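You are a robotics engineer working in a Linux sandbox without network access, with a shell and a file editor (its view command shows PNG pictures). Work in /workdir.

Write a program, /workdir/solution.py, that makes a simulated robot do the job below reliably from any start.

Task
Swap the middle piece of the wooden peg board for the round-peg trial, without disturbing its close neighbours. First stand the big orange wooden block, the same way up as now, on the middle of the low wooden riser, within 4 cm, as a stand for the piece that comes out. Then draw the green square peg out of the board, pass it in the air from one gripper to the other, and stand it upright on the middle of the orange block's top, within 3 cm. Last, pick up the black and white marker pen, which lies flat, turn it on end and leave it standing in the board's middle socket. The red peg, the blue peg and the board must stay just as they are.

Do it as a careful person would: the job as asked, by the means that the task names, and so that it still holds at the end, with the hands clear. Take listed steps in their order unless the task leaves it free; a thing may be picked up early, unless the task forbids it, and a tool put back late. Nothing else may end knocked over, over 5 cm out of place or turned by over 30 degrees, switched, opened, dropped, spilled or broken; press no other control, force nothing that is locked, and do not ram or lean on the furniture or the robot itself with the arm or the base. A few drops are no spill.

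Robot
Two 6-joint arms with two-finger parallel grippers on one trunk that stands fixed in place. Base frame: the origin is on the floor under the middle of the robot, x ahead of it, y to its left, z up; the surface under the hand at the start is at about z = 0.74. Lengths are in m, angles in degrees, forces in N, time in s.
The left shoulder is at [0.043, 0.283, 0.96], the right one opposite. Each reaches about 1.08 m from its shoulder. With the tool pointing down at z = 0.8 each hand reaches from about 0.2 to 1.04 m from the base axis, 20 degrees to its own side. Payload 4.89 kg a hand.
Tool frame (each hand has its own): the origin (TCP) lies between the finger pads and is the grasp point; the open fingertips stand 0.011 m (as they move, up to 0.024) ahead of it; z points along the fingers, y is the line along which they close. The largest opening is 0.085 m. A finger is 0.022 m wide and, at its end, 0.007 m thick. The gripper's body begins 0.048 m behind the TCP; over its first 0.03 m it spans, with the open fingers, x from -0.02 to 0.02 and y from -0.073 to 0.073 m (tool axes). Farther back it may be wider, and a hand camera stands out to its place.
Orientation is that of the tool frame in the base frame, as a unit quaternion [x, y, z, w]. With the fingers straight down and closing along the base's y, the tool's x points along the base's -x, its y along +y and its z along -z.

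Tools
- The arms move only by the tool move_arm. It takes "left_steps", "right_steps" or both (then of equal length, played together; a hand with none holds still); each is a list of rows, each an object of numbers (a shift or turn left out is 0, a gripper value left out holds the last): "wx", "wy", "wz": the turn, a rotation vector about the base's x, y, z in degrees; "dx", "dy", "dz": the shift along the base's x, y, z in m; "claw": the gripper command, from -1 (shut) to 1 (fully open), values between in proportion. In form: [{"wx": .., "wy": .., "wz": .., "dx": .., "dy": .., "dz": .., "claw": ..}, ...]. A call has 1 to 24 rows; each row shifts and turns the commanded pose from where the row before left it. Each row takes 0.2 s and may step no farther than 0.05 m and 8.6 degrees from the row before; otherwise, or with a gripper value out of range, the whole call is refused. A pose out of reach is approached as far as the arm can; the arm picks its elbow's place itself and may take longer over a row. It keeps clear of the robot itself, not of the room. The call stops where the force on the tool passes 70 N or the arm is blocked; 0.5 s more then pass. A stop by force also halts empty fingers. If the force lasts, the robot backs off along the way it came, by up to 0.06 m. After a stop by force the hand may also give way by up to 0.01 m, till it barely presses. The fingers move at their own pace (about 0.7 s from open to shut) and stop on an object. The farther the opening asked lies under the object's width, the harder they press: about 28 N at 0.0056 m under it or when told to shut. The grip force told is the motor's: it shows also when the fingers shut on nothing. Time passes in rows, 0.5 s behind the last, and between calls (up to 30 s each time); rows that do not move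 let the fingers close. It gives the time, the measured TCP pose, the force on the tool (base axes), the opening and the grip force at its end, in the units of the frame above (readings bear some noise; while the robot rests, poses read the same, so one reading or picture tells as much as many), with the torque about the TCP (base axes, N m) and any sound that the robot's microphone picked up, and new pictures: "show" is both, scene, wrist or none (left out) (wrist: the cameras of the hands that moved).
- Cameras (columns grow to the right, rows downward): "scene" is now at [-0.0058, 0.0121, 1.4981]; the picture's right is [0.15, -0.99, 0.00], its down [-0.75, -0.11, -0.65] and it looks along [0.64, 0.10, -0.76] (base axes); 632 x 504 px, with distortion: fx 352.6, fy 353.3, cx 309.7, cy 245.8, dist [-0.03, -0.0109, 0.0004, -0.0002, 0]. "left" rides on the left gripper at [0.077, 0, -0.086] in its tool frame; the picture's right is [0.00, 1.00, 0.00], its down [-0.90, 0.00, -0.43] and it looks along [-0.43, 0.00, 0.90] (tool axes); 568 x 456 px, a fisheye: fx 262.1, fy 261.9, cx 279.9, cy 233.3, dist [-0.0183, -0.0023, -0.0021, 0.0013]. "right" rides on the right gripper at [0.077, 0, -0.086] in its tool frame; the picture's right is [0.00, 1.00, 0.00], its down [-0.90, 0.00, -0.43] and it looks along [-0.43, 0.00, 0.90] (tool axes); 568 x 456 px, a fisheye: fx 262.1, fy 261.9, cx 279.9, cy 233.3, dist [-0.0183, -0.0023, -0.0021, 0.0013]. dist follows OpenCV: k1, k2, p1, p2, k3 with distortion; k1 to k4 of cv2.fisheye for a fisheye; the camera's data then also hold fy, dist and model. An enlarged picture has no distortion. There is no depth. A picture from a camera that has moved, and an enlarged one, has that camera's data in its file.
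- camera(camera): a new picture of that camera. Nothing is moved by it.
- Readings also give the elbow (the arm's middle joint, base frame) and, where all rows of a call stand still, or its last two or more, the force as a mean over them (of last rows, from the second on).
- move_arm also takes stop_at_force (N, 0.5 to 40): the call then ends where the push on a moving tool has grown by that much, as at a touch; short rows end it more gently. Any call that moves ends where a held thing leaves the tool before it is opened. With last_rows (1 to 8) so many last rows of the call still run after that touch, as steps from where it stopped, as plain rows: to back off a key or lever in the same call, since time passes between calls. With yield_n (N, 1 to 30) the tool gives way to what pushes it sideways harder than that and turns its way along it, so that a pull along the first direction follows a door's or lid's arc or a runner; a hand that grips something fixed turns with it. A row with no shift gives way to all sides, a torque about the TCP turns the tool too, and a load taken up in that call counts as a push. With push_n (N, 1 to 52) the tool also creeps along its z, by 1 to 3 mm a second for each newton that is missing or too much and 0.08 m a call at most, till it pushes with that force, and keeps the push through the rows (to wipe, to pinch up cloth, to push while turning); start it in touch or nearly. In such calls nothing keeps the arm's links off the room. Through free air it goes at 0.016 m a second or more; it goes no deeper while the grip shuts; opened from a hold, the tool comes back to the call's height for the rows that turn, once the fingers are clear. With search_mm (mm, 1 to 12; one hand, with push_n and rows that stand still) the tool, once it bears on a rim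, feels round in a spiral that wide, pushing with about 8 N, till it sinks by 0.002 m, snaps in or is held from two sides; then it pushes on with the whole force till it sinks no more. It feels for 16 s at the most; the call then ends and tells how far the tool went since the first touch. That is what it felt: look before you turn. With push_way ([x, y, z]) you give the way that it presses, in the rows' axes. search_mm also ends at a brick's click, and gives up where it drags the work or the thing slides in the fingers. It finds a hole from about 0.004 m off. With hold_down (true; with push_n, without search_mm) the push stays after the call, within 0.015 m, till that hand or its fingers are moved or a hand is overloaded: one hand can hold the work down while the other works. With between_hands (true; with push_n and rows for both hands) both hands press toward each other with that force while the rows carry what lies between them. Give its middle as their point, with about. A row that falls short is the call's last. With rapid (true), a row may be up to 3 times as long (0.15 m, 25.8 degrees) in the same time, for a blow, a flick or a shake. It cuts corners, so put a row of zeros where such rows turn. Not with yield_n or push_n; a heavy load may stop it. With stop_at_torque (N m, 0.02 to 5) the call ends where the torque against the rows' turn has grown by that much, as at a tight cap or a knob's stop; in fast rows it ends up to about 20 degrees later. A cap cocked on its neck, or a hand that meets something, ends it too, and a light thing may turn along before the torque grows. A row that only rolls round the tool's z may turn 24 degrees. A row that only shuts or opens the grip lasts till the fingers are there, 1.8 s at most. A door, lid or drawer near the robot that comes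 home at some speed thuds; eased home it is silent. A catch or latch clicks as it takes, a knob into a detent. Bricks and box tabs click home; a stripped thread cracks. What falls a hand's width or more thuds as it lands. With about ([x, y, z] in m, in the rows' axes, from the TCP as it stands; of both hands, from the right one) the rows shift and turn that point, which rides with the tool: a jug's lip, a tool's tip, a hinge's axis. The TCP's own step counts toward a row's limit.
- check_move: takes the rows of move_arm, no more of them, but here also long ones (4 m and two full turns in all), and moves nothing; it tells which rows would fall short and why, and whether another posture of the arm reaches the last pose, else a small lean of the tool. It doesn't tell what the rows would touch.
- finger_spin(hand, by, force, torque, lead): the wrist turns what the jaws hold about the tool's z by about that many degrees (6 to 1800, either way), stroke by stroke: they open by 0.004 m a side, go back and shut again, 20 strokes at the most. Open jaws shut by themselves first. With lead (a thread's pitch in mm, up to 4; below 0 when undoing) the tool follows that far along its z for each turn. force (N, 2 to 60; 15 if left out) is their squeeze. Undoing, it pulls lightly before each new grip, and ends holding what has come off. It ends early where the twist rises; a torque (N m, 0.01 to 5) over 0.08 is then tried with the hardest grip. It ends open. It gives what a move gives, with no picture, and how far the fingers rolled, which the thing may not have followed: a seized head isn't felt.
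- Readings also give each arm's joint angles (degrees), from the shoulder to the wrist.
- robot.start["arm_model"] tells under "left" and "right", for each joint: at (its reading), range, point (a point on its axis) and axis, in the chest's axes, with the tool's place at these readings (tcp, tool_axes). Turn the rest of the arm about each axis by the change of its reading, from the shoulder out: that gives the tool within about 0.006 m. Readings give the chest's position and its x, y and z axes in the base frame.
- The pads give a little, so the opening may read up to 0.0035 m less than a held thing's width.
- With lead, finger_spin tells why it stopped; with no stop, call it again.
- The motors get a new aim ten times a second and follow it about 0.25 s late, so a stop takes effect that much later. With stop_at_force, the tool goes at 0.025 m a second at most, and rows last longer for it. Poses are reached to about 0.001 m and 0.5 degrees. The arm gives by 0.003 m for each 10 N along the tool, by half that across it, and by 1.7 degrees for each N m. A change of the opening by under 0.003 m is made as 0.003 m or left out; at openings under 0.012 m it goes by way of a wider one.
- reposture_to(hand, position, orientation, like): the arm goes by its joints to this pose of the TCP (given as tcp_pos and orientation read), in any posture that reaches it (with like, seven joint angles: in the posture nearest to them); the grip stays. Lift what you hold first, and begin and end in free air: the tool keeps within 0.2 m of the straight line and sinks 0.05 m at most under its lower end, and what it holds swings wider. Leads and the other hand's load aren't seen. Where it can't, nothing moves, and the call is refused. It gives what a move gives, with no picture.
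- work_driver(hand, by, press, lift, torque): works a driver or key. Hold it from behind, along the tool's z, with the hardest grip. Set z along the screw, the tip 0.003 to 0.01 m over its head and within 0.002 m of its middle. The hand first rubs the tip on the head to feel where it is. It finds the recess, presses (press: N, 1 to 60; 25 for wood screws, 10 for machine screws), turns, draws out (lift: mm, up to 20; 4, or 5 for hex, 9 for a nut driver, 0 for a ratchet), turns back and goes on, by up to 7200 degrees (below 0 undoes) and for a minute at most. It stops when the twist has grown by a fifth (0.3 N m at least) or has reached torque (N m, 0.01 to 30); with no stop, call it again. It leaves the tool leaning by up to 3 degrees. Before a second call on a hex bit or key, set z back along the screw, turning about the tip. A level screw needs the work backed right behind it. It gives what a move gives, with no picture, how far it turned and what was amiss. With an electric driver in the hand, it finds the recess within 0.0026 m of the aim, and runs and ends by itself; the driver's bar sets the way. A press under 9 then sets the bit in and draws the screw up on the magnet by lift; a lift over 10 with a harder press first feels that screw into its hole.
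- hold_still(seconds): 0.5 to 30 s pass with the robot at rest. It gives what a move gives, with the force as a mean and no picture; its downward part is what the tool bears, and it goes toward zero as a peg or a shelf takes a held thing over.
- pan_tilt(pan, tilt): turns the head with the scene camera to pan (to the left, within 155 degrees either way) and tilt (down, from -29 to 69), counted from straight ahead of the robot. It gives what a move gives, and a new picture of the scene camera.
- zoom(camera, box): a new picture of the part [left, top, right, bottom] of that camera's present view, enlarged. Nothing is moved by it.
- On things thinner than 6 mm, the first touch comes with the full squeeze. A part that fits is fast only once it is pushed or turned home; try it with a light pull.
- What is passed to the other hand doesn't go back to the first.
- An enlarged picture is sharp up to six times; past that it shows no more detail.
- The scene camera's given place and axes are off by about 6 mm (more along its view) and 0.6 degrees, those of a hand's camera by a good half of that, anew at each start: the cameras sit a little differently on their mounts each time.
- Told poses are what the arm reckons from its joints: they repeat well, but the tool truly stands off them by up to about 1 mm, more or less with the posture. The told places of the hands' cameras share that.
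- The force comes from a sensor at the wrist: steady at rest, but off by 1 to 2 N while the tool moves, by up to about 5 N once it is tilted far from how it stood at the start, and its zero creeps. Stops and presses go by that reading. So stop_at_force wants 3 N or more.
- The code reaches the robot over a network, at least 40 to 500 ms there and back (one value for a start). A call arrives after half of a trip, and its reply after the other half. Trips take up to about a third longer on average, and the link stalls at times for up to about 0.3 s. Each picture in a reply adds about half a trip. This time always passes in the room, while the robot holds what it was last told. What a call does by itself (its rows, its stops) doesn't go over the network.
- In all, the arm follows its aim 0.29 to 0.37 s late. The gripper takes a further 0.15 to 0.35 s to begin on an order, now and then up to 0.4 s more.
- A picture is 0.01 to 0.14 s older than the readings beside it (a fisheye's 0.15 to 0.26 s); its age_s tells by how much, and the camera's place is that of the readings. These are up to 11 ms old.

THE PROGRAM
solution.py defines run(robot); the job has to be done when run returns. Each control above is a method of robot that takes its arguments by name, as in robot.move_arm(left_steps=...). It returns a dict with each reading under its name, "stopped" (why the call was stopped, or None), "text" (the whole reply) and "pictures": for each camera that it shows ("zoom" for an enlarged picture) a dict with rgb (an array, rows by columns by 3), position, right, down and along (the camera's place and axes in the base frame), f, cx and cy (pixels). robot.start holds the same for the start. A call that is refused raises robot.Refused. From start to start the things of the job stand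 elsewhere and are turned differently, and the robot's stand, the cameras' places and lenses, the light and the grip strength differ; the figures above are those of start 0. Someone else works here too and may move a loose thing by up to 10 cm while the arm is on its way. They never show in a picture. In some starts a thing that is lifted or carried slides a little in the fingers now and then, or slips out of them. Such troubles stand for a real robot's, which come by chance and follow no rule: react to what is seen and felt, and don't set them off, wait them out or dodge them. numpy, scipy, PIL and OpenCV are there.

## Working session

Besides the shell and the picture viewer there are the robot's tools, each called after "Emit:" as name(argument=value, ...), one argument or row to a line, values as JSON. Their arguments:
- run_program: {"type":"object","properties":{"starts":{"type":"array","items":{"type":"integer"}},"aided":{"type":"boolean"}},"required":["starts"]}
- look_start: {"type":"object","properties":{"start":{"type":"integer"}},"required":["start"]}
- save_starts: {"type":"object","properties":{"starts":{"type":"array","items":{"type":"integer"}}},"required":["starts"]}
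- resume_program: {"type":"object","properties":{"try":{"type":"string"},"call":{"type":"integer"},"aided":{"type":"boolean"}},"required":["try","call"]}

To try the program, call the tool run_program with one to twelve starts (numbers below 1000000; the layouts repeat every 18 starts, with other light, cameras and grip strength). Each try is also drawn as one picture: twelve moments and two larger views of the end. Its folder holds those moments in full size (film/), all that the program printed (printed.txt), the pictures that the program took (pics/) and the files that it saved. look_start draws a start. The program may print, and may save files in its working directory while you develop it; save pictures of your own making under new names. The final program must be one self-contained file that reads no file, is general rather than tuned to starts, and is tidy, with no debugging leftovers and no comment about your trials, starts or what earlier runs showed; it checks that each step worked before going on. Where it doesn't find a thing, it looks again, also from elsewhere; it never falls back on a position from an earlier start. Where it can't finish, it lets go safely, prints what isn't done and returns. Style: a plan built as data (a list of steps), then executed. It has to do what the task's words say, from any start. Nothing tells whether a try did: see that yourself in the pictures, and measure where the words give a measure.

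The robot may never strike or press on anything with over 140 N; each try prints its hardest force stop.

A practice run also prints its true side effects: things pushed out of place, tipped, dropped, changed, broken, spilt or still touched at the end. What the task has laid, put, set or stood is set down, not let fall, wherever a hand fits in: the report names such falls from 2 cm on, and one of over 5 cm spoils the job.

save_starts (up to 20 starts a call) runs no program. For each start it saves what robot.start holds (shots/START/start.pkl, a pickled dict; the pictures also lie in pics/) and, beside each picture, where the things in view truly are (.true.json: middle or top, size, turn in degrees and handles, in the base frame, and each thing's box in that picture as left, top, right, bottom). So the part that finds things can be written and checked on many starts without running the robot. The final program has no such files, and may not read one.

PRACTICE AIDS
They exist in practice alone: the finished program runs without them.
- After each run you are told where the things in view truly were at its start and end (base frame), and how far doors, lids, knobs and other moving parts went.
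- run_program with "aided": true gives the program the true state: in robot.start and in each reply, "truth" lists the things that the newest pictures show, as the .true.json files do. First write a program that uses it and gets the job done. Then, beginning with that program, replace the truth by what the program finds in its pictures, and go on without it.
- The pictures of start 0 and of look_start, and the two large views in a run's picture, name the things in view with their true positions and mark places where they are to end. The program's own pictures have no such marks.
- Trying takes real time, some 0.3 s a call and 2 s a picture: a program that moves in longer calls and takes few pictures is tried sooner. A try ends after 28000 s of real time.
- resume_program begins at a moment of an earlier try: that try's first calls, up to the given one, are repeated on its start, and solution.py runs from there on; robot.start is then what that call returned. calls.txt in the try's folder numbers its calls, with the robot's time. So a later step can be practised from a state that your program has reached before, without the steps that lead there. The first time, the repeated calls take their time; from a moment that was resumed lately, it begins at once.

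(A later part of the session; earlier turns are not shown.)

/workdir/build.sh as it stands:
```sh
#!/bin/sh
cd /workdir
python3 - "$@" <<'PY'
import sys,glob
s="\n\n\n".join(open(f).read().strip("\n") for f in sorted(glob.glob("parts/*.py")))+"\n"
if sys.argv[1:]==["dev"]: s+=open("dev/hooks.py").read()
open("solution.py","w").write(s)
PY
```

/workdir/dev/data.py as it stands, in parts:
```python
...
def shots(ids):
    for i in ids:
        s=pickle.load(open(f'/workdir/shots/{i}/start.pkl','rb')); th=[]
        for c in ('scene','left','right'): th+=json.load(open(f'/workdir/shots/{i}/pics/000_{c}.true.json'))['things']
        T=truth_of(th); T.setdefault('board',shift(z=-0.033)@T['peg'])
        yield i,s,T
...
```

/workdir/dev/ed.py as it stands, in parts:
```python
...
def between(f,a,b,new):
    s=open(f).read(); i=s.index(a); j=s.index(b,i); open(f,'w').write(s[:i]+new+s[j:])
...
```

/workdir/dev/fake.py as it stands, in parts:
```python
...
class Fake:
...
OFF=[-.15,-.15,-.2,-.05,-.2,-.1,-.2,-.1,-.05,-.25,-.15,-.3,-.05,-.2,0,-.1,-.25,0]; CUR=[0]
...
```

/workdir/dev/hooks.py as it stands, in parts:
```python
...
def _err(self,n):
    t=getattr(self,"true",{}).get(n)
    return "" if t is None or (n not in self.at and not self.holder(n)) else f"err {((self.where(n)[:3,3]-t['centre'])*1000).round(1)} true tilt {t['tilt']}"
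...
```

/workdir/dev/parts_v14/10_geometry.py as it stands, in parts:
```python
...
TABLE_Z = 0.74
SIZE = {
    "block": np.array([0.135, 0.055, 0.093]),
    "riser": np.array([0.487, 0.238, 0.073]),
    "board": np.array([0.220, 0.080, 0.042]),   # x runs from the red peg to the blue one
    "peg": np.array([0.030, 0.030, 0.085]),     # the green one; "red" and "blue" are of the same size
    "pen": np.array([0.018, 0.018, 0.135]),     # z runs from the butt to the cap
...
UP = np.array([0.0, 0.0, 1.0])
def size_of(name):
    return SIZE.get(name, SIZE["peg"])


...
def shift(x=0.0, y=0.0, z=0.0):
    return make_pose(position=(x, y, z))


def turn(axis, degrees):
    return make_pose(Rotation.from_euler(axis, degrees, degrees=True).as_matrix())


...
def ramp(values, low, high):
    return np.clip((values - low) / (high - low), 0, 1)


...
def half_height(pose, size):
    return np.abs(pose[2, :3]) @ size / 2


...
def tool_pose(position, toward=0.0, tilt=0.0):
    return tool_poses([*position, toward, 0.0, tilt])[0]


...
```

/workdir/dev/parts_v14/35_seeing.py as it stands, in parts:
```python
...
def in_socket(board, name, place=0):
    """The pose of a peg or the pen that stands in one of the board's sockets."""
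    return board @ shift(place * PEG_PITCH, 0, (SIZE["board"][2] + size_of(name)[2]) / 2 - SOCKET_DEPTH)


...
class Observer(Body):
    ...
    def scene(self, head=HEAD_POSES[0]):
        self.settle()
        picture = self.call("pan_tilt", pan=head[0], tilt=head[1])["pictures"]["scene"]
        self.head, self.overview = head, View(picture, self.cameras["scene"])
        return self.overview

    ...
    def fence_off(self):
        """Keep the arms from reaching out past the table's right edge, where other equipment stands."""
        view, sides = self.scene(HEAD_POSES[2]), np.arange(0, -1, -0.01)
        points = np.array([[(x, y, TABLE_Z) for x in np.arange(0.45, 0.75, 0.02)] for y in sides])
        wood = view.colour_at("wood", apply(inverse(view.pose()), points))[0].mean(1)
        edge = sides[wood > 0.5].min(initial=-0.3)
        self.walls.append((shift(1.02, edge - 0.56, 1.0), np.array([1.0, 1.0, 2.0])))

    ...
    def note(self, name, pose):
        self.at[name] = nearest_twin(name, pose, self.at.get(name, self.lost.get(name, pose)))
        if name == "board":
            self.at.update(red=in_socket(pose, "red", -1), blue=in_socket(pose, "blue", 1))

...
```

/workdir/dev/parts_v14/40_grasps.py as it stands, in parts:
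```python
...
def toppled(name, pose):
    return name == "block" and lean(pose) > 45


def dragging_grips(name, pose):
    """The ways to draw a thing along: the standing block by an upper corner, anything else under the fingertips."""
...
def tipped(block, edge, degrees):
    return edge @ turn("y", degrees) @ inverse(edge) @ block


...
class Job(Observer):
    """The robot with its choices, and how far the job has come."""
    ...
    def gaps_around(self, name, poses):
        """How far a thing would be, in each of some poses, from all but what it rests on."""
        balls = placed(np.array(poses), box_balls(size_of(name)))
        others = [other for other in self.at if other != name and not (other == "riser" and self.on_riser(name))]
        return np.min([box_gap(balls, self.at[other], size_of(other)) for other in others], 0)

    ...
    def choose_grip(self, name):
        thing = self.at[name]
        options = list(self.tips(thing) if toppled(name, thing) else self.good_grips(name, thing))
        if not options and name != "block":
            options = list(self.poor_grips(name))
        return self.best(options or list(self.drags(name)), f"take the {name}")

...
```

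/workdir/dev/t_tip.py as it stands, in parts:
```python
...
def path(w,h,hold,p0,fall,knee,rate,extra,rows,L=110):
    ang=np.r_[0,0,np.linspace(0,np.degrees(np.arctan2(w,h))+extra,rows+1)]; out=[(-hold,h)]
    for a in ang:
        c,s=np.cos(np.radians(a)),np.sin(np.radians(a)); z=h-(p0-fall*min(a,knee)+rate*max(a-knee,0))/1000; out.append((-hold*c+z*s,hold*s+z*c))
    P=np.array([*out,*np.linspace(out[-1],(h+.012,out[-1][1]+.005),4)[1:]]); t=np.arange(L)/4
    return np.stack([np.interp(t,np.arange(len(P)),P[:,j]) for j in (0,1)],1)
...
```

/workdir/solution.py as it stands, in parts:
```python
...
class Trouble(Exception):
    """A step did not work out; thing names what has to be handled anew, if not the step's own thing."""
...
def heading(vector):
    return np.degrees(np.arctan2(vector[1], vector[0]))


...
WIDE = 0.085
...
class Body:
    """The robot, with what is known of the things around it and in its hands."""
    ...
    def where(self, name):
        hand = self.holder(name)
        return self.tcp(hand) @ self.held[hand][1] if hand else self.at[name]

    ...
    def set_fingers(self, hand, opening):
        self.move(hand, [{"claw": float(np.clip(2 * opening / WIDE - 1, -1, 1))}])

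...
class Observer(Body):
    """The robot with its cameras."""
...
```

Emit:
run_program(
  starts=[1036,1037,1038,1039,1040,1041,1042,1043,1044,1045,1046,1047],
)

```text
start 1036: the program ran to its end; ended at 462 s after 243 calls; force stops 0; side effects: none; picture: runs/047_start1036/film.png
truly, at the start (base frame, m): wooden block middle [0.384, -0.201, 0.786], turned -87.0 degrees; wooden riser top [0.946, -0.247, 0.813], turned -90.0 degrees; green square peg middle [0.63, -0.109, 0.794], turned -90.0 degrees; marker pen middle [0.348, 0.295, 0.749], turned 70.0 degrees; middle peg socket top [0.63, -0.109, 0.752], turned -90.0 degrees; red square peg middle [0.63, -0.039, 0.794], turned -90.0 degrees; blue square peg middle [0.63, -0.179, 0.794], turned -90.0 degrees; peg board middle [0.63, -0.109, 0.761], turned -90.0 degrees
truly, at the end (base frame, m): wooden block middle [0.948, -0.248, 0.859], turned -30.0 degrees; green square peg middle [0.948, -0.25, 0.948], turned 170.0 degrees; marker pen middle [0.631, -0.108, 0.819], turned 166.0 degrees; middle peg socket top [0.63, -0.109, 0.752], turned -90.0 degrees; red square peg middle [0.63, -0.039, 0.794], turned -90.0 degrees; blue square peg middle [0.63, -0.179, 0.794], turned -90.0 degrees; thin hex key middle [0.525, 0.59, 0.741], turned 97.0 degrees
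pick up the marker pen: the pen is not where it was
The job is done.

start 1037: the program ran to its end; ended at 399 s after 220 calls; force stops 0; side effects: none; picture: runs/047_start1037/film.png
truly, at the start (base frame, m): wooden block middle [0.382, -0.145, 0.786], turned -55.0 degrees; wooden riser top [0.896, -0.22, 0.813], turned -90.0 degrees; green square peg middle [0.58, -0.082, 0.794], turned -90.0 degrees; marker pen middle [0.291, 0.241, 0.749], turned 177.0 degrees; middle peg socket top [0.58, -0.082, 0.752], turned -90.0 degrees; red square peg middle [0.58, -0.012, 0.794], turned -90.0 degrees; blue square peg middle [0.58, -0.152, 0.794], turned -90.0 degrees; peg board middle [0.58, -0.082, 0.761], turned -90.0 degrees; loose 5 mm hex key middle [0.725, 0.222, 0.742], turned -65.0 degrees
truly, at the end (base frame, m): wooden block middle [0.897, -0.22, 0.859], turned -31.0 degrees; green square peg middle [0.898, -0.22, 0.948], turned -180.0 degrees; marker pen middle [0.58, -0.082, 0.819], turned -94.0 degrees; middle peg socket top [0.58, -0.082, 0.752], turned -90.0 degrees; red square peg middle [0.58, -0.012, 0.794], turned -90.0 degrees; blue square peg middle [0.58, -0.152, 0.794], turned -90.0 degrees; thin hex key middle [0.475, 0.44, 0.741], turned 97.0 degrees; wooden cube middle [0.56, 0.76, 0.765], turned -78.0 degrees
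truly, parts that move: socket screw turns from 0 (shut) to 270 (open) degrees: 0 at the start, 0 to 0 on the way, 0 at the end
The job is done.

start 1038: the program ran to its end; ended at 363 s after 206 calls; force stops 0; side effects: none; picture: runs/047_start1038/film.png
truly, at the start (base frame, m): wooden block middle [0.389, 0.275, 0.786], turned 13.0 degrees; wooden riser top [0.946, 0.083, 0.813], turned -90.0 degrees; green square peg middle [0.63, 0.222, 0.794], turned -90.0 degrees; marker pen middle [0.501, 0.393, 0.749], turned -126.0 degrees; middle peg socket top [0.63, 0.222, 0.752], turned -90.0 degrees; red square peg middle [0.63, 0.292, 0.794], turned -90.0 degrees; blue square peg middle [0.63, 0.152, 0.794], turned -90.0 degrees; thin hex key middle [0.525, 0.69, 0.741], turned 97.0 degrees; peg board middle [0.63, 0.222, 0.761], turned -90.0 degrees; dark hex key middle [0.716, 0.603, 0.741], turned 15.0 degrees; loose 5 mm hex key middle [0.775, 0.471, 0.742], turned -65.0 degrees
truly, at the end (base frame, m): wooden block middle [0.945, 0.083, 0.859], turned 130.0 degrees; wooden riser top [0.946, 0.083, 0.813], turned -90.0 degrees; green square peg middle [0.947, 0.083, 0.948], turned -40.0 degrees; marker pen middle [0.629, 0.222, 0.819], turned -84.0 degrees; middle peg socket top [0.63, 0.222, 0.752], turned -90.0 degrees; red square peg middle [0.63, 0.292, 0.794], turned -90.0 degrees; blue square peg middle [0.63, 0.152, 0.794], turned -90.0 degrees
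The job is done.

start 1039: the program ran to its end; ended at 486 s after 230 calls; force stops 0; side effects: none; picture: runs/047_start1039/film.png
truly, at the start (base frame, m): wooden block middle [0.345, -0.042, 0.786], turned 94.0 degrees; wooden riser top [0.996, -0.096, 0.813], turned -90.0 degrees; green square peg middle [0.68, 0.042, 0.794], turned -90.0 degrees; marker pen middle [0.556, 0.454, 0.749], turned 12.0 degrees; middle peg socket top [0.68, 0.042, 0.752], turned -90.0 degrees; red square peg middle [0.68, 0.112, 0.794], turned -90.0 degrees; blue square peg middle [0.68, -0.028, 0.794], turned -90.0 degrees; dark hex key middle [0.766, 0.453, 0.741], turned 15.0 degrees; thin hex key middle [0.575, 0.54, 0.741], turned 97.0 degrees; peg board middle [0.68, 0.042, 0.761], turned -90.0 degrees; loose 5 mm hex key middle [0.825, 0.321, 0.742], turned -65.0 degrees
truly, at the end (base frame, m): wooden block middle [0.996, -0.094, 0.859], turned -130.0 degrees; wooden riser top [0.996, -0.096, 0.813], turned -90.0 degrees; green square peg middle [0.999, -0.096, 0.948], turned -141.0 degrees; marker pen middle [0.679, 0.041, 0.819], turned -85.0 degrees; middle peg socket top [0.68, 0.042, 0.752], turned -90.0 degrees; red square peg middle [0.68, 0.112, 0.794], turned -90.0 degrees; blue square peg middle [0.68, -0.028, 0.794], turned -90.0 degrees; thin hex key middle [0.575, 0.54, 0.741], turned 97.0 degrees
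The job is done.

start 1040: the program ran to its end; ended at 379 s after 207 calls; force stops 0; side effects: none; picture: runs/047_start1040/film.png
truly, at the start (base frame, m): wooden block middle [0.472, -0.012, 0.786], turned -71.0 degrees; wooden riser top [0.946, 0.006, 0.813], turned -90.0 degrees; green square peg middle [0.63, 0.144, 0.794], turned -90.0 degrees; marker pen middle [0.347, 0.316, 0.749], turned 59.0 degrees; middle peg socket top [0.63, 0.144, 0.752], turned -90.0 degrees; red square peg middle [0.63, 0.214, 0.794], turned -90.0 degrees; blue square peg middle [0.63, 0.074, 0.794], turned -90.0 degrees; peg board middle [0.63, 0.144, 0.761], turned -90.0 degrees; loose 5 mm hex key middle [0.775, 0.522, 0.742], turned -65.0 degrees; dark hex key middle [0.716, 0.654, 0.741], turned 15.0 degrees
truly, at the end (base frame, m): wooden block middle [0.947, 0.006, 0.859], turned -50.0 degrees; wooden riser top [0.946, 0.006, 0.813], turned -90.0 degrees; green square peg middle [0.949, 0.007, 0.948], turned -40.0 degrees; marker pen middle [0.632, 0.143, 0.819], turned 95.0 degrees; middle peg socket top [0.63, 0.144, 0.752], turned -90.0 degrees; red square peg middle [0.63, 0.214, 0.794], turned -90.0 degrees; blue square peg middle [0.63, 0.074, 0.794], turned -90.0 degrees
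The job is done.

start 1041: the program ran to its end; ended at 600 s after 286 calls; force stops 0; side effects: none; picture: runs/047_start1041/film.png
truly, at the start (base frame, m): wooden block middle [0.439, 0.244, 0.786], turned 13.0 degrees; wooden riser top [0.996, 0.052, 0.813], turned -90.0 degrees; green square peg middle [0.68, 0.191, 0.794], turned -90.0 degrees; marker pen middle [0.442, 0.575, 0.749], turned 42.0 degrees; middle peg socket top [0.68, 0.191, 0.752], turned -90.0 degrees; red square peg middle [0.68, 0.261, 0.794], turned -90.0 degrees; blue square peg middle [0.68, 0.121, 0.794], turned -90.0 degrees; thin hex key middle [0.575, 0.64, 0.741], turned 97.0 degrees; peg board middle [0.68, 0.191, 0.761], turned -90.0 degrees; dark hex key middle [0.766, 0.553, 0.741], turned 15.0 degrees; loose 5 mm hex key middle [0.825, 0.421, 0.742], turned -65.0 degrees
truly, at the end (base frame, m): wooden block middle [0.994, 0.053, 0.859], turned 129.0 degrees; wooden riser top [0.996, 0.052, 0.813], turned -90.0 degrees; green square peg middle [0.991, 0.053, 0.948], turned -140.0 degrees; marker pen middle [0.679, 0.191, 0.819], turned -84.0 degrees; middle peg socket top [0.68, 0.191, 0.752], turned -90.0 degrees; red square peg middle [0.68, 0.261, 0.794], turned -90.0 degrees; blue square peg middle [0.68, 0.121, 0.794], turned -90.0 degrees; thin hex key middle [0.575, 0.64, 0.741], turned 97.0 degrees
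stand the peg on the middle of the block: the peg slipped out of the left hand
stand the pen in the middle socket: the pen slipped out of the left hand
The job is done.

start 1042: the program ran to its end; ended at 353 s after 183 calls; force stops 0; side effects: none; picture: runs/047_start1042/film.png
truly, at the start (base frame, m): wooden block middle [0.389, 0.054, 0.786], turned 13.0 degrees; wooden riser top [0.946, -0.138, 0.813], turned -90.0 degrees; green square peg middle [0.63, 0.001, 0.794], turned -90.0 degrees; marker pen middle [0.525, 0.183, 0.749], turned 151.0 degrees; middle peg socket top [0.63, 0.001, 0.752], turned -90.0 degrees; red square peg middle [0.63, 0.071, 0.794], turned -90.0 degrees; blue square peg middle [0.63, -0.069, 0.794], turned -90.0 degrees; dark hex key middle [0.716, 0.403, 0.741], turned 15.0 degrees; loose 5 mm hex key middle [0.775, 0.271, 0.742], turned -65.0 degrees; peg board middle [0.63, 0.001, 0.761], turned -90.0 degrees; thin hex key middle [0.525, 0.49, 0.741], turned 97.0 degrees; 4 mm hex key middle [0.878, 0.293, 0.749], turned -101.0 degrees; 6 mm hex key middle [0.882, 0.294, 0.749], turned -101.0 degrees; 7 mm hex key middle [0.885, 0.3, 0.746], turned -101.0 degrees; 8 mm hex key middle [0.893, 0.311, 0.746], turned -101.0 degrees; hex key holder middle [0.924, 0.31, 0.755], turned -101.0 degrees
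truly, at the end (base frame, m): wooden block middle [0.784, -0.195, 0.786], turned 93.0 degrees; wooden riser top [0.947, -0.138, 0.813], turned -90.0 degrees; green square peg middle [0.63, 0.001, 0.794], turned -90.0 degrees; marker pen middle [0.525, 0.183, 0.749], turned 151.0 degrees; middle peg socket top [0.63, 0.001, 0.752], turned -90.0 degrees; red square peg middle [0.63, 0.071, 0.794], turned -90.0 degrees; blue square peg middle [0.63, -0.069, 0.794], turned -90.0 degrees; thin hex key middle [0.525, 0.49, 0.741], turned 97.0 degrees; wooden cube middle [0.61, 0.81, 0.765], turned -78.0 degrees
truly, parts that move: socket screw turns from 0 (shut) to 270 (open) degrees: 0 at the start, 0 to 0 on the way, 0 at the end
stand the block on the middle of the riser: the block slipped out of the right hand
stand the block on the middle of the riser: the block slipped out of the right hand
pick up the orange block: there is no way to take the block
pick up the orange block: there is no way to take the block
pick up the orange block: there is no way to take the block
pick up the orange block: there is no way to take the block
pick up the orange block: there is no way to take the block
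pick up the orange block: there is no way to take the block
pick up the orange block: there is no way to take the block
pick up the orange block: there is no way to take the block
pick up the orange block: there is no way to take the block
pick up the orange block: there is no way to take the block
pick up the orange block: there is no way to take the block
Not done: pick up the orange block; stand the block on the middle of the riser; draw the green peg out of the board; pass the peg to the other gripper; stand the peg on the middle of the block; pick up the marker pen; stand the pen in the middle socket; take the hands clear and check the result

start 1043: the program ran to its end; ended at 426 s after 221 calls; force stops 0; side effects: none; picture: runs/047_start1043/film.png
truly, at the start (base frame, m): wooden block middle [0.439, 0.254, 0.786], turned 13.0 degrees; wooden riser top [0.996, 0.062, 0.813], turned -90.0 degrees; green square peg middle [0.68, 0.201, 0.794], turned -90.0 degrees; marker pen middle [0.534, 0.413, 0.749], turned -111.0 degrees; middle peg socket top [0.68, 0.201, 0.752], turned -90.0 degrees; red square peg middle [0.68, 0.271, 0.794], turned -90.0 degrees; blue square peg middle [0.68, 0.131, 0.794], turned -90.0 degrees; peg board middle [0.68, 0.201, 0.761], turned -90.0 degrees
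truly, at the end (base frame, m): wooden block middle [0.994, 0.062, 0.859], turned 130.0 degrees; wooden riser top [0.996, 0.062, 0.813], turned -90.0 degrees; green square peg middle [0.992, 0.062, 0.948], turned -40.0 degrees; marker pen middle [0.678, 0.2, 0.819], turned -85.0 degrees; middle peg socket top [0.68, 0.201, 0.752], turned -90.0 degrees; red square peg middle [0.68, 0.271, 0.794], turned -90.0 degrees; blue square peg middle [0.68, 0.131, 0.794], turned -90.0 degrees; thin hex key middle [0.575, 0.74, 0.741], turned 97.0 degrees
pick up the orange block: the block is not where it was
The job is done.

start 1044: the program ran to its end; ended at 474 s after 258 calls; force stops 0; side effects: none; picture: runs/047_start1044/film.png
truly, at the start (base frame, m): wooden block middle [0.386, -0.149, 0.786], turned -52.0 degrees; wooden riser top [0.821, -0.188, 0.813], turned -90.0 degrees; green square peg middle [0.505, -0.05, 0.794], turned -90.0 degrees; marker pen middle [0.561, 0.401, 0.749], turned -84.0 degrees; middle peg socket top [0.505, -0.05, 0.752], turned -90.0 degrees; red square peg middle [0.505, 0.02, 0.794], turned -90.0 degrees; blue square peg middle [0.505, -0.12, 0.794], turned -90.0 degrees; wooden riser middle [0.821, -0.188, 0.776], turned -90.0 degrees; loose 5 mm hex key middle [0.725, 0.371, 0.742], turned -65.0 degrees; peg board middle [0.505, -0.05, 0.761], turned -90.0 degrees; dark hex key middle [0.666, 0.503, 0.741], turned 15.0 degrees; 4 mm hex key middle [0.828, 0.393, 0.749], turned -101.0 degrees; 6 mm hex key middle [0.832, 0.394, 0.749], turned -101.0 degrees; 7 mm hex key middle [0.836, 0.4, 0.746], turned -101.0 degrees; hex key holder middle [0.874, 0.41, 0.755], turned -101.0 degrees; 8 mm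 hex key middle [0.843, 0.411, 0.747], turned -101.0 degrees
truly, at the end (base frame, m): wooden block middle [0.82, -0.189, 0.859], turned -90.0 degrees; wooden riser top [0.821, -0.188, 0.813], turned -90.0 degrees; green square peg middle [0.821, -0.188, 0.948], turned 170.0 degrees; marker pen middle [0.504, -0.05, 0.819], turned -84.0 degrees; middle peg socket top [0.505, -0.05, 0.752], turned -90.0 degrees; red square peg middle [0.505, 0.02, 0.794], turned -90.0 degrees; blue square peg middle [0.505, -0.12, 0.794], turned -90.0 degrees; dark hex key middle [0.666, 0.503, 0.741], turned 15.0 degrees
truly, parts that move: socket screw turns from 0 (shut) to 270 (open) degrees: 0 at the start, 0 to 0 on the way, 0 at the end
pick up the orange block: the block slid in the fingers
stand the block on the middle of the riser: the block slipped out of the right hand
The job is done.

start 1045: the program ran to its end; ended at 470 s after 243 calls; force stops 0; side effects: none; picture: runs/047_start1045/film.png
truly, at the start (base frame, m): wooden block middle [0.344, -0.057, 0.786], turned -147.0 degrees; wooden riser top [0.915, -0.188, 0.813], turned -90.0 degrees; green square peg middle [0.599, -0.05, 0.794], turned -90.0 degrees; marker pen middle [0.557, 0.216, 0.749], turned -166.0 degrees; middle peg socket top [0.599, -0.05, 0.752], turned -90.0 degrees; red square peg middle [0.599, 0.02, 0.794], turned -90.0 degrees; blue square peg middle [0.599, -0.12, 0.794], turned -90.0 degrees; peg board middle [0.599, -0.05, 0.761], turned -90.0 degrees
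truly, at the end (base frame, m): wooden block middle [0.916, -0.188, 0.859], turned -29.0 degrees; green square peg middle [0.916, -0.189, 0.948], turned 170.0 degrees; marker pen middle [0.599, -0.049, 0.819], turned -85.0 degrees; middle peg socket top [0.599, -0.05, 0.752], turned -90.0 degrees; red square peg middle [0.599, 0.02, 0.794], turned -90.0 degrees; blue square peg middle [0.599, -0.12, 0.794], turned -90.0 degrees; thin hex key middle [0.525, 0.59, 0.741], turned 97.0 degrees
The job is done.

start 1046: the program ran to its end; ended at 368 s after 213 calls; force stops 0; side effects: none; picture: runs/047_start1046/film.png
truly, at the start (base frame, m): wooden block middle [0.375, -0.136, 0.786], turned 78.0 degrees; wooden riser top [0.908, -0.238, 0.813], turned -90.0 degrees; green square peg middle [0.592, -0.1, 0.794], turned -90.0 degrees; marker pen middle [0.626, 0.212, 0.749], turned -101.0 degrees; middle peg socket top [0.592, -0.1, 0.752], turned -90.0 degrees; red square peg middle [0.592, -0.03, 0.794], turned -90.0 degrees; blue square peg middle [0.592, -0.17, 0.794], turned -90.0 degrees; peg board middle [0.592, -0.1, 0.761], turned -90.0 degrees; wooden riser middle [0.908, -0.238, 0.776], turned -90.0 degrees
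truly, at the end (base frame, m): wooden block middle [0.909, -0.238, 0.859], turned 150.0 degrees; green square peg middle [0.908, -0.238, 0.948], turned 170.0 degrees; marker pen middle [0.592, -0.1, 0.819], turned -85.0 degrees; middle peg socket top [0.592, -0.1, 0.752], turned -90.0 degrees; red square peg middle [0.592, -0.03, 0.794], turned -90.0 degrees; blue square peg middle [0.592, -0.17, 0.794], turned -90.0 degrees; thin hex key middle [0.525, 0.54, 0.741], turned 97.0 degrees
truly, parts that move: socket screw turns from 0 (shut) to 270 (open) degrees: 0 at the start, 0 to 0 on the way, 0 at the end
The job is done.

start 1047: the program ran to its end; ended at 423 s after 222 calls; force stops 0; side effects: none; picture: runs/047_start1047/film.png
truly, at the start (base frame, m): wooden block middle [0.409, 0.022, 0.786], turned 143.0 degrees; wooden riser top [0.896, 0.049, 0.813], turned -90.0 degrees; green square peg middle [0.58, 0.187, 0.794], turned -90.0 degrees; marker pen middle [0.471, 0.54, 0.749], turned -87.0 degrees; middle peg socket top [0.58, 0.187, 0.752], turned -90.0 degrees; red square peg middle [0.58, 0.257, 0.794], turned -90.0 degrees; blue square peg middle [0.58, 0.117, 0.794], turned -90.0 degrees; peg board middle [0.58, 0.187, 0.761], turned -90.0 degrees; loose 5 mm hex key middle [0.725, 0.471, 0.742], turned -65.0 degrees; dark hex key middle [0.666, 0.603, 0.741], turned 15.0 degrees; wooden riser middle [0.896, 0.049, 0.776], turned -90.0 degrees; 4 mm hex key middle [0.828, 0.493, 0.749], turned -101.0 degrees
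truly, at the end (base frame, m): wooden block middle [0.897, 0.048, 0.859], turned -50.0 degrees; wooden riser top [0.896, 0.049, 0.813], turned -90.0 degrees; green square peg middle [0.899, 0.047, 0.948], turned -30.0 degrees; marker pen middle [0.579, 0.186, 0.819], turned -85.0 degrees; middle peg socket top [0.58, 0.187, 0.752], turned -90.0 degrees; red square peg middle [0.58, 0.257, 0.794], turned -90.0 degrees; blue square peg middle [0.58, 0.117, 0.794], turned -90.0 degrees; thin hex key middle [0.475, 0.69, 0.741], turned 97.0 degrees; dark hex key middle [0.666, 0.603, 0.741], turned 15.0 degrees
truly, parts that move: socket screw turns from 0 (shut) to 270 (open) degrees: 0 at the start, 0 to 0 on the way, 0 at the end
The job is done.
```

```bash
cd /workdir; tail -62 runs/047_start1042/calls.txt | awk '{printf "%s %s %s; ", $1,$2,$4}'; echo; ls runs/047_start1042/film; cat dev/fake.py | head -60
```

```text
122 236.0 move_arm; 123 237.2 hold_still; 124 237.4 camera; 125 240.3 move_arm; 126 242.7 move_arm; 127 243.9 hold_still; 128 246.1 move_arm; 129 247.3 hold_still; 130 247.5 camera; 131 247.8 zoom; 132 250.9 check_move; 133 255.6 move_arm; 134 259.9 move_arm; 135 261.1 hold_still; 136 263.6 move_arm; 137 263.8 check_move; 138 268.3 move_arm; 139 269.5 hold_still; 140 269.7 zoom; 141 271.7 pan_tilt; 142 274.5 zoom; 143 277.5 zoom; 144 278.1 zoom; 145 280.1 pan_tilt; 146 282.8 zoom; 147 285.6 zoom; 148 286.4 zoom; 149 288.4 pan_tilt; 150 291.2 zoom; 151 294.0 zoom; 152 294.7 zoom; 153 296.5 pan_tilt; 154 299.1 zoom; 155 301.7 zoom; 156 302.4 zoom; 157 304.2 pan_tilt; 158 307.0 zoom; 159 309.6 zoom; 160 310.2 zoom; 161 312.0 pan_tilt; 162 314.2 zoom; 163 316.7 zoom; 164 317.3 zoom; 165 319.2 pan_tilt; 166 321.7 zoom; 167 324.1 zoom; 168 324.8 zoom;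 169 326.7 pan_tilt; 170 329.0 zoom; 171 331.5 zoom; 172 332.0 zoom; 173 333.9 pan_tilt; 174 336.2 zoom; 175 339.0 zoom; 176 339.6 zoom; 177 341.4 pan_tilt; 178 343.5 zoom; 179 345.8 zoom; 180 346.4 zoom; 181 348.1 pan_tilt; 182 350.4 zoom; 183 353.2 zoom; 
00_0s.png
01_16s.png
02_33s.png
03_74s.png
04_98s.png
05_114s.png
06_145s.png
07_194s.png
08_243s.png
09_297s.png
10_327s.png
11_353s.png
# a purely kinematic stand-in, to try the planner without the simulator
import glob,sys,time
for f in sorted(glob.glob('/workdir/parts/*.py')): exec(compile(open(f).read(),f,'exec'))
exec(open('/workdir/dev/data.py').read())
np.set_printoptions(suppress=True,precision=2,linewidth=250)
class Fake:
    class Refused(Exception): pass
    def __init__(s,start):
        s.start=start; s.r={k:v for k,v in s.start.items() if k.startswith(('left_','right_','clock'))}; s.n=0
    def rep(s,**k): s.n+=1; return {**s.r,'stopped':None,'text':'',**k}
    def move_arm(s,left_steps=None,right_steps=None,**k):
        for h,rows in(('left',left_steps),('right',right_steps)):
            if not rows: continue
            assert len(rows)<=24
            for r in rows:
                d=np.array([r.get(a,0) for a in('dx','dy','dz')]); w=np.array([r.get(a,0) for a in('wx','wy','wz')])
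                assert np.linalg.norm(d)<=0.05 and np.linalg.norm(w)<=8.6,(d,w)
                s.r[h+'_tcp_pos']=list(np.array(s.r[h+'_tcp_pos'])+d)
                s.r[h+'_orientation']=list((Rotation.from_rotvec(w,degrees=True)*Rotation.from_quat(s.r[h+'_orientation'])).as_quat())
                if 'claw' in r:
                    if r['claw']==-1: s.r[h+'_gripper_width']=size_of(NOW[0]).min()-.001
                    else: s.r[h+'_gripper_width']=(r['claw']+1)/2*0.085
                s.r['clock']+=0.2
                if k.get('stop_at_force')==TOUCH_N and -0.0015<d[2]<-0.0003 and np.hypot(d[0],d[1])<0.0003 and len(rows)>7 and r is rows[7]: return s.rep(stopped='touch')
        return s.rep()
    def hold_still(s,**k): return s.rep()
    def check_move(s,**k): return s.rep()
    def pan_tilt(s,**k): return s.rep(pictures={'scene':s.start['pictures']['scene']})
TRUTH={}; OUT=[]; NOW=[None]; _g=Body.grasp
def grasp(s,h,n): NOW[0]=n; return _g(s,h,n)
Body.grasp=grasp
_rel=Body.release
def release(s,h,o):
    n=s.held[h][0]; _rel(s,h,o)
    if n in s.at and s.room_around(s.at[n][None,:3,3])[0]<1 and min(beside(s.at[n][None,:3,3],s.at[k],size_of(k))[0] for k in('board','riser'))>.02: s.at[n][2,3]=TABLE_Z+half_height(s.at[n],size_of(n))
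Body.release=release
def spot(self,name,views,region,freedom=None):
    if self.overview is None: self.scene()
    if name not in self.at or name in TRUTH.get('fresh',()): self.note(name,TRUTH[name])
    return True
Observer.spot=spot; Observer.view=lambda s,h:None; Observer.close_up=lambda s,*a:[None]; Observer.still_there=Observer.block_below=lambda *a:True; Observer.check_grip=lambda *a:0.0
def track(look,pose,*a): return Fit(pose,1,[])
def calibrate(b,f): return b
def fit_in_socket(p,v): return Fit(p,1,[])
OFF=[-.15,-.15,-.2,-.05,-.2,-.1,-.2,-.1,-.05,-.25,-.15,-.3,-.05,-.2,0,-.1,-.25,0]; CUR=[0]
Observer.fence_off=lambda s:s.walls.append((shift(1.02,-.315+OFF[CUR[0]%18]-.56,1),np.array([1,1,2.])))
def wrap(name):
    f=getattr(Job,name)
    def g(s,*a):
        t=time.time(); r=f(s,*a); p=r.pose if isinstance(r,Grip) else r
        h=r.hand if isinstance(r,Grip) else s.holder(a[0]) or a[0]
        extra=''
        if name=='choose_place' and a[0]=='pen':
            sp=s.space(h,0.056,('pen',),alone=True); pen=raised(s.place_of('pen'),0.055)
            extra=f' hid {sp.hides(raised(p,0.055),s.overview.pose()[:3,3],pen[:3,3]-np.outer((0.02,0.06),UP))} clr {sp.clearance(p[None])[0]:.3f}'
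        OUT.append(f"{name[7]}:{a[0][0]}{h[0].upper()} {tool_coords(p)[[3,5]].round()} sl{s.arms[h].slack(p[None])[0]:.0f}"+f' {p[:3,3]}'+extra+f' {time.time()-t:.0f}s'); return r
    setattr(Job,name,g)
for n in('choose_grip','choose_place','choose_meeting','choose_spot'): wrap(n)
if __name__=='__main__':
    for i,s,T in shots(map(int,sys.argv[1:])):
```

View /workdir/runs/047_start1042/film.png

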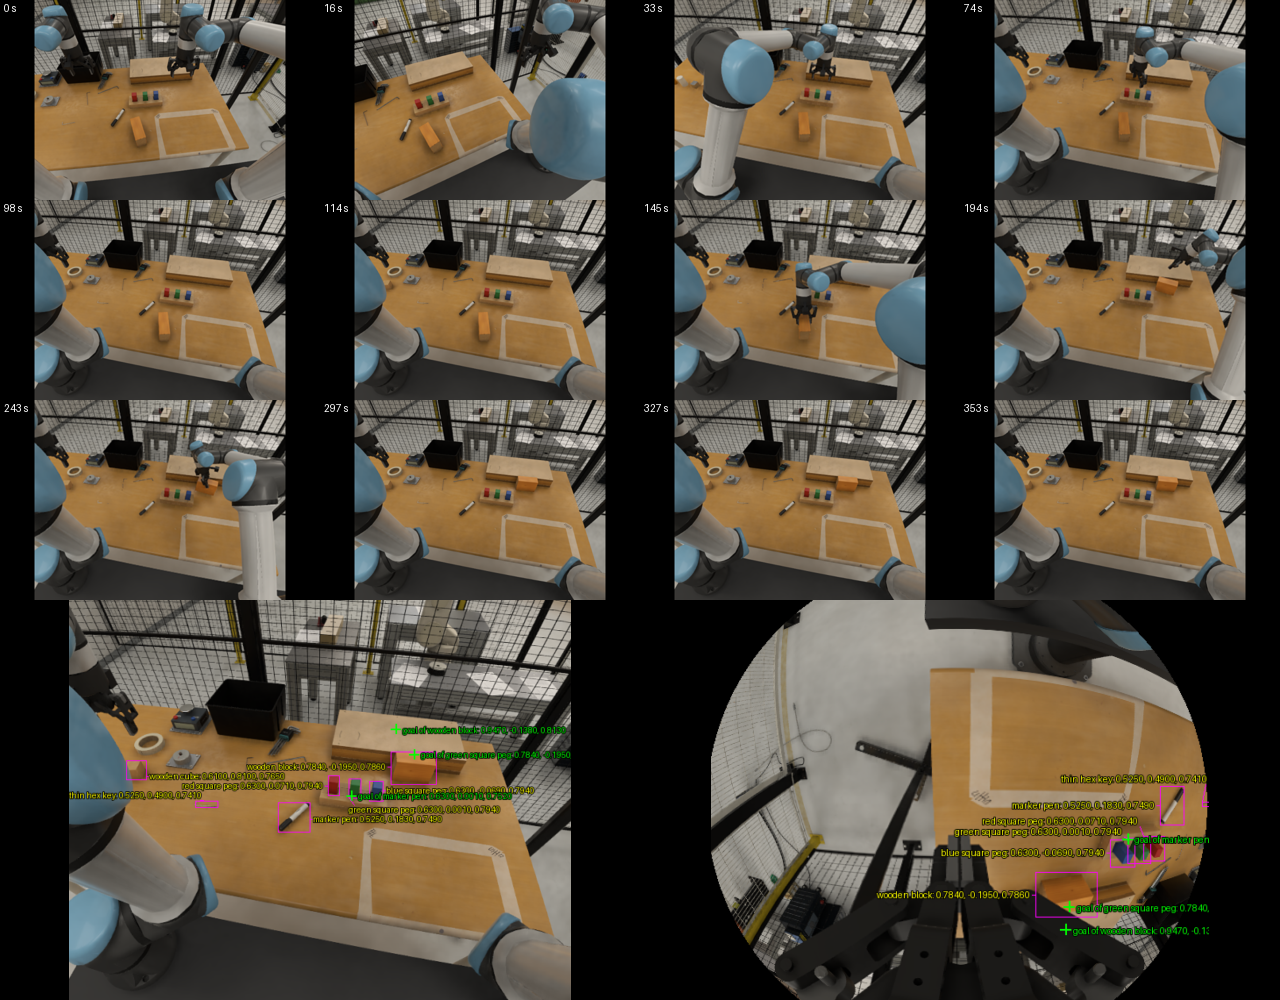

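```bash
cd /workdir; sed -n 60,80p dev/fake.py; cat dev/data.py | head -40; cat > dev/t_beside.py <<'E'
exec(open('/workdir/dev/fake.py').read().split("if __name__")[0])
from multiprocessing import Pool
MODE=sys.argv[1]
def work(i):
    (i,s,T),=shots([i]); CUR[0]=i; R=np.random.default_rng(i); out=[]
    j=Job(Fake(s)); j.scene(); j.table=j.overview; j.fence_off(); edge=-.315+OFF[i%18]
    j.bareness=lambda sp:ramp(np.minimum(sp[:,1]-edge,sp[:,0]-.24),-.08,.08)
    for n in('board','riser'): j.note(n,T[n])
    j.at['peg']=in_socket(j.at['board'],'peg'); j.at['pen']=T['pen']
    for k in range(int(sys.argv[2])):
        while True:
            yaw=R.choice([90+R.normal()*8,R.uniform(0,180)]); P=turn('z',yaw)@turn('x',0 if MODE=='stand' else R.choice([90,-90]))
            ex=np.abs(P[0,:3])@SIZE['block']/2; r=j.at['riser'][:3,3]; g=R.uniform(0,.03)
            x=r[0]-.119-ex-g if R.random()<.75 else j.at['board'][0,3]+R.choice([-1,1])*(.04+ex+g)
            P=shift(x,r[1]+R.uniform(-.12,.2),TABLE_Z+half_height(P,SIZE['block']))@P
            j.at['block']=P
            if j.gaps_around('block',[P])[0]>-.0005: break
        seq=''
        for _ in range(6):
            try: gr=j.choose_grip('block')
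            except Trouble: seq+='X'; break
            b=j.at['block']
            if gr.edge is not None: seq+='t'; j.at['block']=tipped(b,b@gr.edge,90)
            elif gr.drag is not None: seq+='d'; j.at['block']=shift(*gr.drag)@b
            else: seq+='G'; break
        out.append((seq,i,round(yaw),(P[:2,3]-r[:2]).round(3).tolist(),round(g,3),j.at['block'][:2,3].round(2).tolist()))
    return out
if __name__=='__main__':
    with Pool(2) as p: out=sum(p.map(work,range(18),1),[])
    print(Counter(o[0] for o in out))
    for o in [o for o in out if o[0][-1]!='G'][:12]: print(o)
E
time python3 dev/t_beside.py stand 8 2>&1 | tail -15
```

```text
    for i,s,T in shots(map(int,sys.argv[1:])):
        CUR[0]=i; TRUTH.clear(); TRUTH.update(T); OUT.clear(); t=time.time(); f=Fake(s); print('==',i,end=' '); run(f); print('   ',' | '.join(OUT),'calls',f.n,'clock',round(f.r['clock']),'cpu',round(time.time()-t,1),flush=True)
import pickle, json, glob, numpy as np
NAMES={"wooden block":"block","wooden riser":"riser","peg board":"board","red square peg":"red","green square peg":"peg","blue square peg":"blue","marker pen":"pen"}
def true_pose(t):
    n=NAMES[t["name"]]
    if "centre" not in t: return shift(t["top"][0],t["top"][1],t["top"][2]-0.0365)@turn("z",t["yaw"])
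    if n=="pen": return shift(*t["centre"])@turn("z",t["yaw"])@turn("y",90-t["tilt"])
    return shift(*t["centre"])@turn("z",t["yaw"])
def truth_of(things):
    out={}
    for t in things or []:
        if t["name"] in NAMES and ("centre" in t or NAMES[t["name"]] not in out): out[NAMES[t["name"]]]=true_pose(t)
    return out
def shots(ids):
    for i in ids:
        s=pickle.load(open(f'/workdir/shots/{i}/start.pkl','rb')); th=[]
        for c in ('scene','left','right'): th+=json.load(open(f'/workdir/shots/{i}/pics/000_{c}.true.json'))['things']
        T=truth_of(th); T.setdefault('board',shift(z=-0.033)@T['peg'])
        yield i,s,T
def logs(pattern):
    for f in sorted(glob.glob(f'/workdir/runs/{pattern}/log.pkl')):
        L=pickle.load(open(f,'rb')); T={}
        for e in L:
            T.update(truth_of(e['truth'])); e['T']=dict(T)
        yield f.split('/')[-2],L
Counter({'G': 108, 'X': 26, 'dG': 9, 'ddG': 1})
('X', 0, 93, [-0.154, 0.087], 0.004, [0.67, -0.1])
('X', 1, 94, [-0.161, -0.077], 0.009, [0.75, -0.27])
('X', 1, 92, [-0.152, 0.129], 0.003, [0.76, -0.06])
('X', 2, 92, [-0.151, 0.113], 0.003, [0.76, -0.12])
('X', 2, 94, [-0.158, -0.108], 0.006, [0.75, -0.35])
('X', 3, 91, [-0.169, 0.146], 0.022, [0.73, 0.19])
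('X', 4, 92, [-0.151, 0.0], 0.002, [0.74, -0.16])
('X', 4, 84, [-0.165, -0.107], 0.011, [0.73, -0.27])
('X', 5, 84, [-0.162, 0.003], 0.009, [0.65, -0.14])
('X', 5, 87, [-0.16, 0.104], 0.009, [0.66, -0.03])
('X', 7, 90, [-0.162, -0.116], 0.015, [0.83, -0.08])
('X', 9, 90, [-0.17, 0.178], 0.023, [0.7, -0.11])
real	1m19.106s
user	2m33.250s
sys	0m0.376s
```

```bash
cd /workdir; python3 - <<'E'
exec(open('dev/ed.py').read())
between(G,'def dragging_grips(name, pose):','    height = size_of(name).min() / 2','''def dragging_grips(name, pose):
    """The ways to draw a thing along: the standing block by an upper corner, or by its very top where the riser
    leaves no room for a finger; anything else under the fingertips."""
    if name == "block" and not toppled(name, pose):
        corner, top = SIZE["block"] * [0.5, 0, 0.5] - [0.015, 0, 0.015], (SIZE["block"] / 2 + 0.003) * UP
        holds = [(0.1 * tilt, tool_pose(corner, 0, -tilt)) for tilt in (30, 45, 55, 65, 75)]
        holds += [(15 + 0.2 * abs(tilt), tool_pose(top, 0, tilt)) for tilt in (0, -15, 15)]
        return [(penalty, pose @ turn("z", back) @ hold) for back, (penalty, hold) in product((0, 180), holds)]
''')
E
grep -n "def dragging_grips" -A14 parts/40_grasps.py; time python3 dev/t_beside.py stand 8 2>&1 | tail -15;  time python3 dev/t_beside.py lie 6 2>&1 | tail -15
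```

```text
85:def dragging_grips(name, pose):
86-    """The ways to draw a thing along: the standing block by an upper corner, or by its very top where the riser
87-    leaves no room for a finger; anything else under the fingertips."""
88-    if name == "block" and not toppled(name, pose):
89-        corner, top = SIZE["block"] * [0.5, 0, 0.5] - [0.015, 0, 0.015], (SIZE["block"] / 2 + 0.003) * UP
90-        holds = [(0.1 * tilt, tool_pose(corner, 0, -tilt)) for tilt in (30, 45, 55, 65, 75)]
91-        holds += [(15 + 0.2 * abs(tilt), tool_pose(top, 0, tilt)) for tilt in (0, -15, 15)]
92-        return [(penalty, pose @ turn("z", back) @ hold) for back, (penalty, hold) in product((0, 180), holds)]
93-    height = size_of(name).min() / 2 / max(np.linalg.norm(pose[:2, 2]), 0.5)
94-    top = pose[:3, 3] + UP * (half_height(pose, SIZE["block"]) if name == "block" else height)
95-    return [(0.3 * abs(tilt), tool_pose(top, toward, tilt) @ shift(-0.011 * np.sign(tilt), 0, -fingertip(0)))
96-            for toward, tilt in product(heading(pose[:3, 2]) + np.arange(0, 360, 30), (0, -20, 20, -40, 40))]
97-
98-
99-def tipping_edges(block):
Counter({'G': 108, 'dG': 35, 'ddG': 1})
Counter({'dtG': 48, 'tG': 26, 'ddtG': 18, 'dddtG': 6, 'ddddtG': 6, 'dddddd': 3, 'dtdG': 1})
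('dddddd', 2, 92, [-0.17, 0.113], 0.003, [0.53, -0.35])
('dddddd', 3, 88, [-0.197, 0.088], 0.029, [0.7, 0.14])
('dddddd', 5, 91, [-0.172, 0.138], 0.006, [0.61, 0.01])
real	1m43.193s
user	3m20.023s
sys	0m0.283s

real	3m30.161s
user	6m53.142s
sys	0m0.279s
```

```bash
cd /workdir; tail -12 dev/mkresume3.py | cut -c1-220; ./build.sh dev
```

```text
open('/workdir/solution.py','a').write(f'''
import base64,zlib
_init=Job.__init__
def init(self,robot):
    robot.start.update(arm_model={st["arm_model"]!r}); robot.start["chest position"]={list(st["chest position"])!r}
    _init(self,robot); self.lost["block"]=np.eye(4)
    self.top_grain=np.frombuffer(zlib.decompress(base64.b64decode({blob!r})),np.int8).reshape({g.shape}).astype(np.float32)/5000
    for h in HANDS:
        if self.tcp(h)[2,3]<1: self.slide(h,raised(self.tcp(h),.08))
Job.__init__=init
MOST_SETBACKS=5
'''+(open(A[6]).read() if len(A)>6 else ''))
```

Emit:
resume_program(
  try="047_start1042",
  call=141,
)

```text
start 1042: the program ran to its end; ended at 683 s after 228 calls; force stops 0; side effects: none; picture: runs/048_start1042/film.png
truly, at the start (base frame, m): wooden block middle [0.389, 0.054, 0.786], turned 13.0 degrees; wooden riser top [0.946, -0.138, 0.813], turned -90.0 degrees; green square peg middle [0.63, 0.001, 0.794], turned -90.0 degrees; marker pen middle [0.525, 0.183, 0.749], turned 151.0 degrees; middle peg socket top [0.63, 0.001, 0.752], turned -90.0 degrees; red square peg middle [0.63, 0.071, 0.794], turned -90.0 degrees; blue square peg middle [0.63, -0.069, 0.794], turned -90.0 degrees; dark hex key middle [0.716, 0.403, 0.741], turned 15.0 degrees; loose 5 mm hex key middle [0.775, 0.271, 0.742], turned -65.0 degrees; peg board middle [0.63, 0.001, 0.761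], turned -90.0 degrees; thin hex key middle [0.525, 0.49, 0.741], turned 97.0 degrees; 4 mm hex key middle [0.878, 0.293, 0.749], turned -101.0 degrees; 6 mm hex key middle [0.882, 0.294, 0.749], turned -101.0 degrees; 7 mm hex key middle [0.885, 0.3, 0.746], turned -101.0 degrees; 8 mm hex key middle [0.893, 0.311, 0.746], turned -101.0 degrees; hex key holder middle [0.924, 0.31, 0.755], turned -101.0 degrees
truly, at the end (base frame, m): wooden block middle [0.946, -0.136, 0.859], turned 40.0 degrees; wooden riser top [0.947, -0.138, 0.813], turned -90.0 degrees; green square peg middle [0.948, -0.136, 0.948], turned -150.0 degrees; marker pen middle [0.631, 0.001, 0.819], turned 95.0 degrees; middle peg socket top [0.63, 0.001, 0.752], turned -90.0 degrees; red square peg middle [0.63, 0.071, 0.794], turned -90.0 degrees; blue square peg middle [0.63, -0.069, 0.794], turned -90.0 degrees; thin hex key middle [0.525, 0.49, 0.741], turned 97.0 degrees; socket screw middle [0.71, 0.67, 0.779], turned to 0.0 degrees (shut 0.0, open 270.0); wooden cube middle [0.61, 0.81, 0.765], turned -78.0 degrees
truly, parts that move: socket screw turns from 0 (shut) to 270 (open) degrees: 0 at the start, 0 to 0 on the way, 0 at the end
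```

```bash
cd /workdir; grep -v '^\s*$' runs/048_start1042/printed.txt | sed -n 1,32p | cut -c1-170
```

```text
 278.6 fence_off edge -0.54
 280.3 spot board True  m 1.00/0.98
 285.0 spot riser True  m 0.94/0.91
 287.1 spot block True  m 0.98/0.99
 358.3 spot riser True  m 0.97/0.97/0.91
 360.6 spot block True  m 0.94/0.93/0.93
 363.8 spot pen True  m 0.42/0.85/0.20
 363.8 spot board True  m 0.96
 372.4 spot block True  m 0.94/0.96/0.92
 372.4 choose_grip block right [  0.786  -0.196   0.836 -86.329   0.063  -0.04 ] False [-0.15454813 -0.04141105  0.        ] | lean 0 hd -144
 382.2 spot block True  m 0.98/0.98
 386.3 still_there block True m 0.82
 393.0 grasp right block True 0.0547
pick up the orange block: the block could not be lifted where it was and has been drawn nearer
 414.1 spot board True  m 0.96
 416.1 spot block True  m 0.98/0.98/0.96
 416.1 choose_grip block right [  0.631  -0.237   0.824 -86.459   0.077 -36.012] False None | lean 0 hd -168
 425.5 spot block True  m 1.00/1.00
 429.8 still_there block True m 0.81
 436.2 grasp right block True 0.0547
 439.7 check_grip right block slid 0.3 lean 0.8  m 0.76
 439.7 choose_place block [   0.949   -0.137    0.897 -140.283   -1.047  -36.045]
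 446.6 check_grip right block slid 0.3 lean 1.4  m 0.79
 458.6 check_grip right block slid 6.6 lean 2.7  m 0.74
 465.7 check_grip right block slid 0.7 lean 0.7  m 0.73
 474.3   stopped: put stopped in row 12 (right hand): the force on the tool changed by as much as was asked; the
 491.0 spot board True  m 0.85/0.96
 492.9 spot peg True  m 0.40/0.74/1.00
 492.9 choose_grip peg left [  0.63    0.001   0.833  89.984   0.    -12.005] False None | lean 0 hd 86
 505.5 spot peg True  m 0.67/0.25/1.00
 510.2 still_there peg True m 0.99
 517.1 grasp left peg True 0.0301
```

```bash
cd /workdir; cat > dev/x_edge.txt <<'E'


PLAN=PLAN[:4]
MOST_SETBACKS=16
DROPS=[3]
_travel=Body.travel
def travel(self,hand,path,pace=None):
    if pace==0.028 and DROPS[0]:
        DROPS[0]-=1; R=np.random.default_rng(int(self.reading["clock"]*1000))
        B=path@self.held[hand][1]; front=self.at["riser"][0,3]-0.119
        ex=np.abs(B[:,0,:3])@SIZE["block"]/2; want=R.uniform(-1.0,0.1)
        k=max(int(np.argmax(B[:,0,3]-front>want*ex)),1)
        _travel(self,hand,path[:k+1],pace); b=self.where("block")
        print(f"DROP at {b[0,3]-front:.3f} of {ex[k]:.3f} z {b[2,3]:.3f} hd {heading(b[:3,0]):.0f}")
        self.set_fingers(hand,WIDE); del self.held[hand]; self.lost["block"]=b
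        raise Trouble("dropped on purpose")
    _travel(self,hand,path,pace)
Body.travel=travel
_find=Observer.find
def find(self,name,*a):
    try: _find(self,name,*a)
    finally:
        if name=="block" and name in self.lost: t=self.true["block"]; print("IS",t["centre"],t["yaw"],t["tilt"],_err(self,"block")[:26])
Observer.find=find
E
./build.sh dev; cat dev/x_edge.txt >> solution.py
```

```text
(no output)
```

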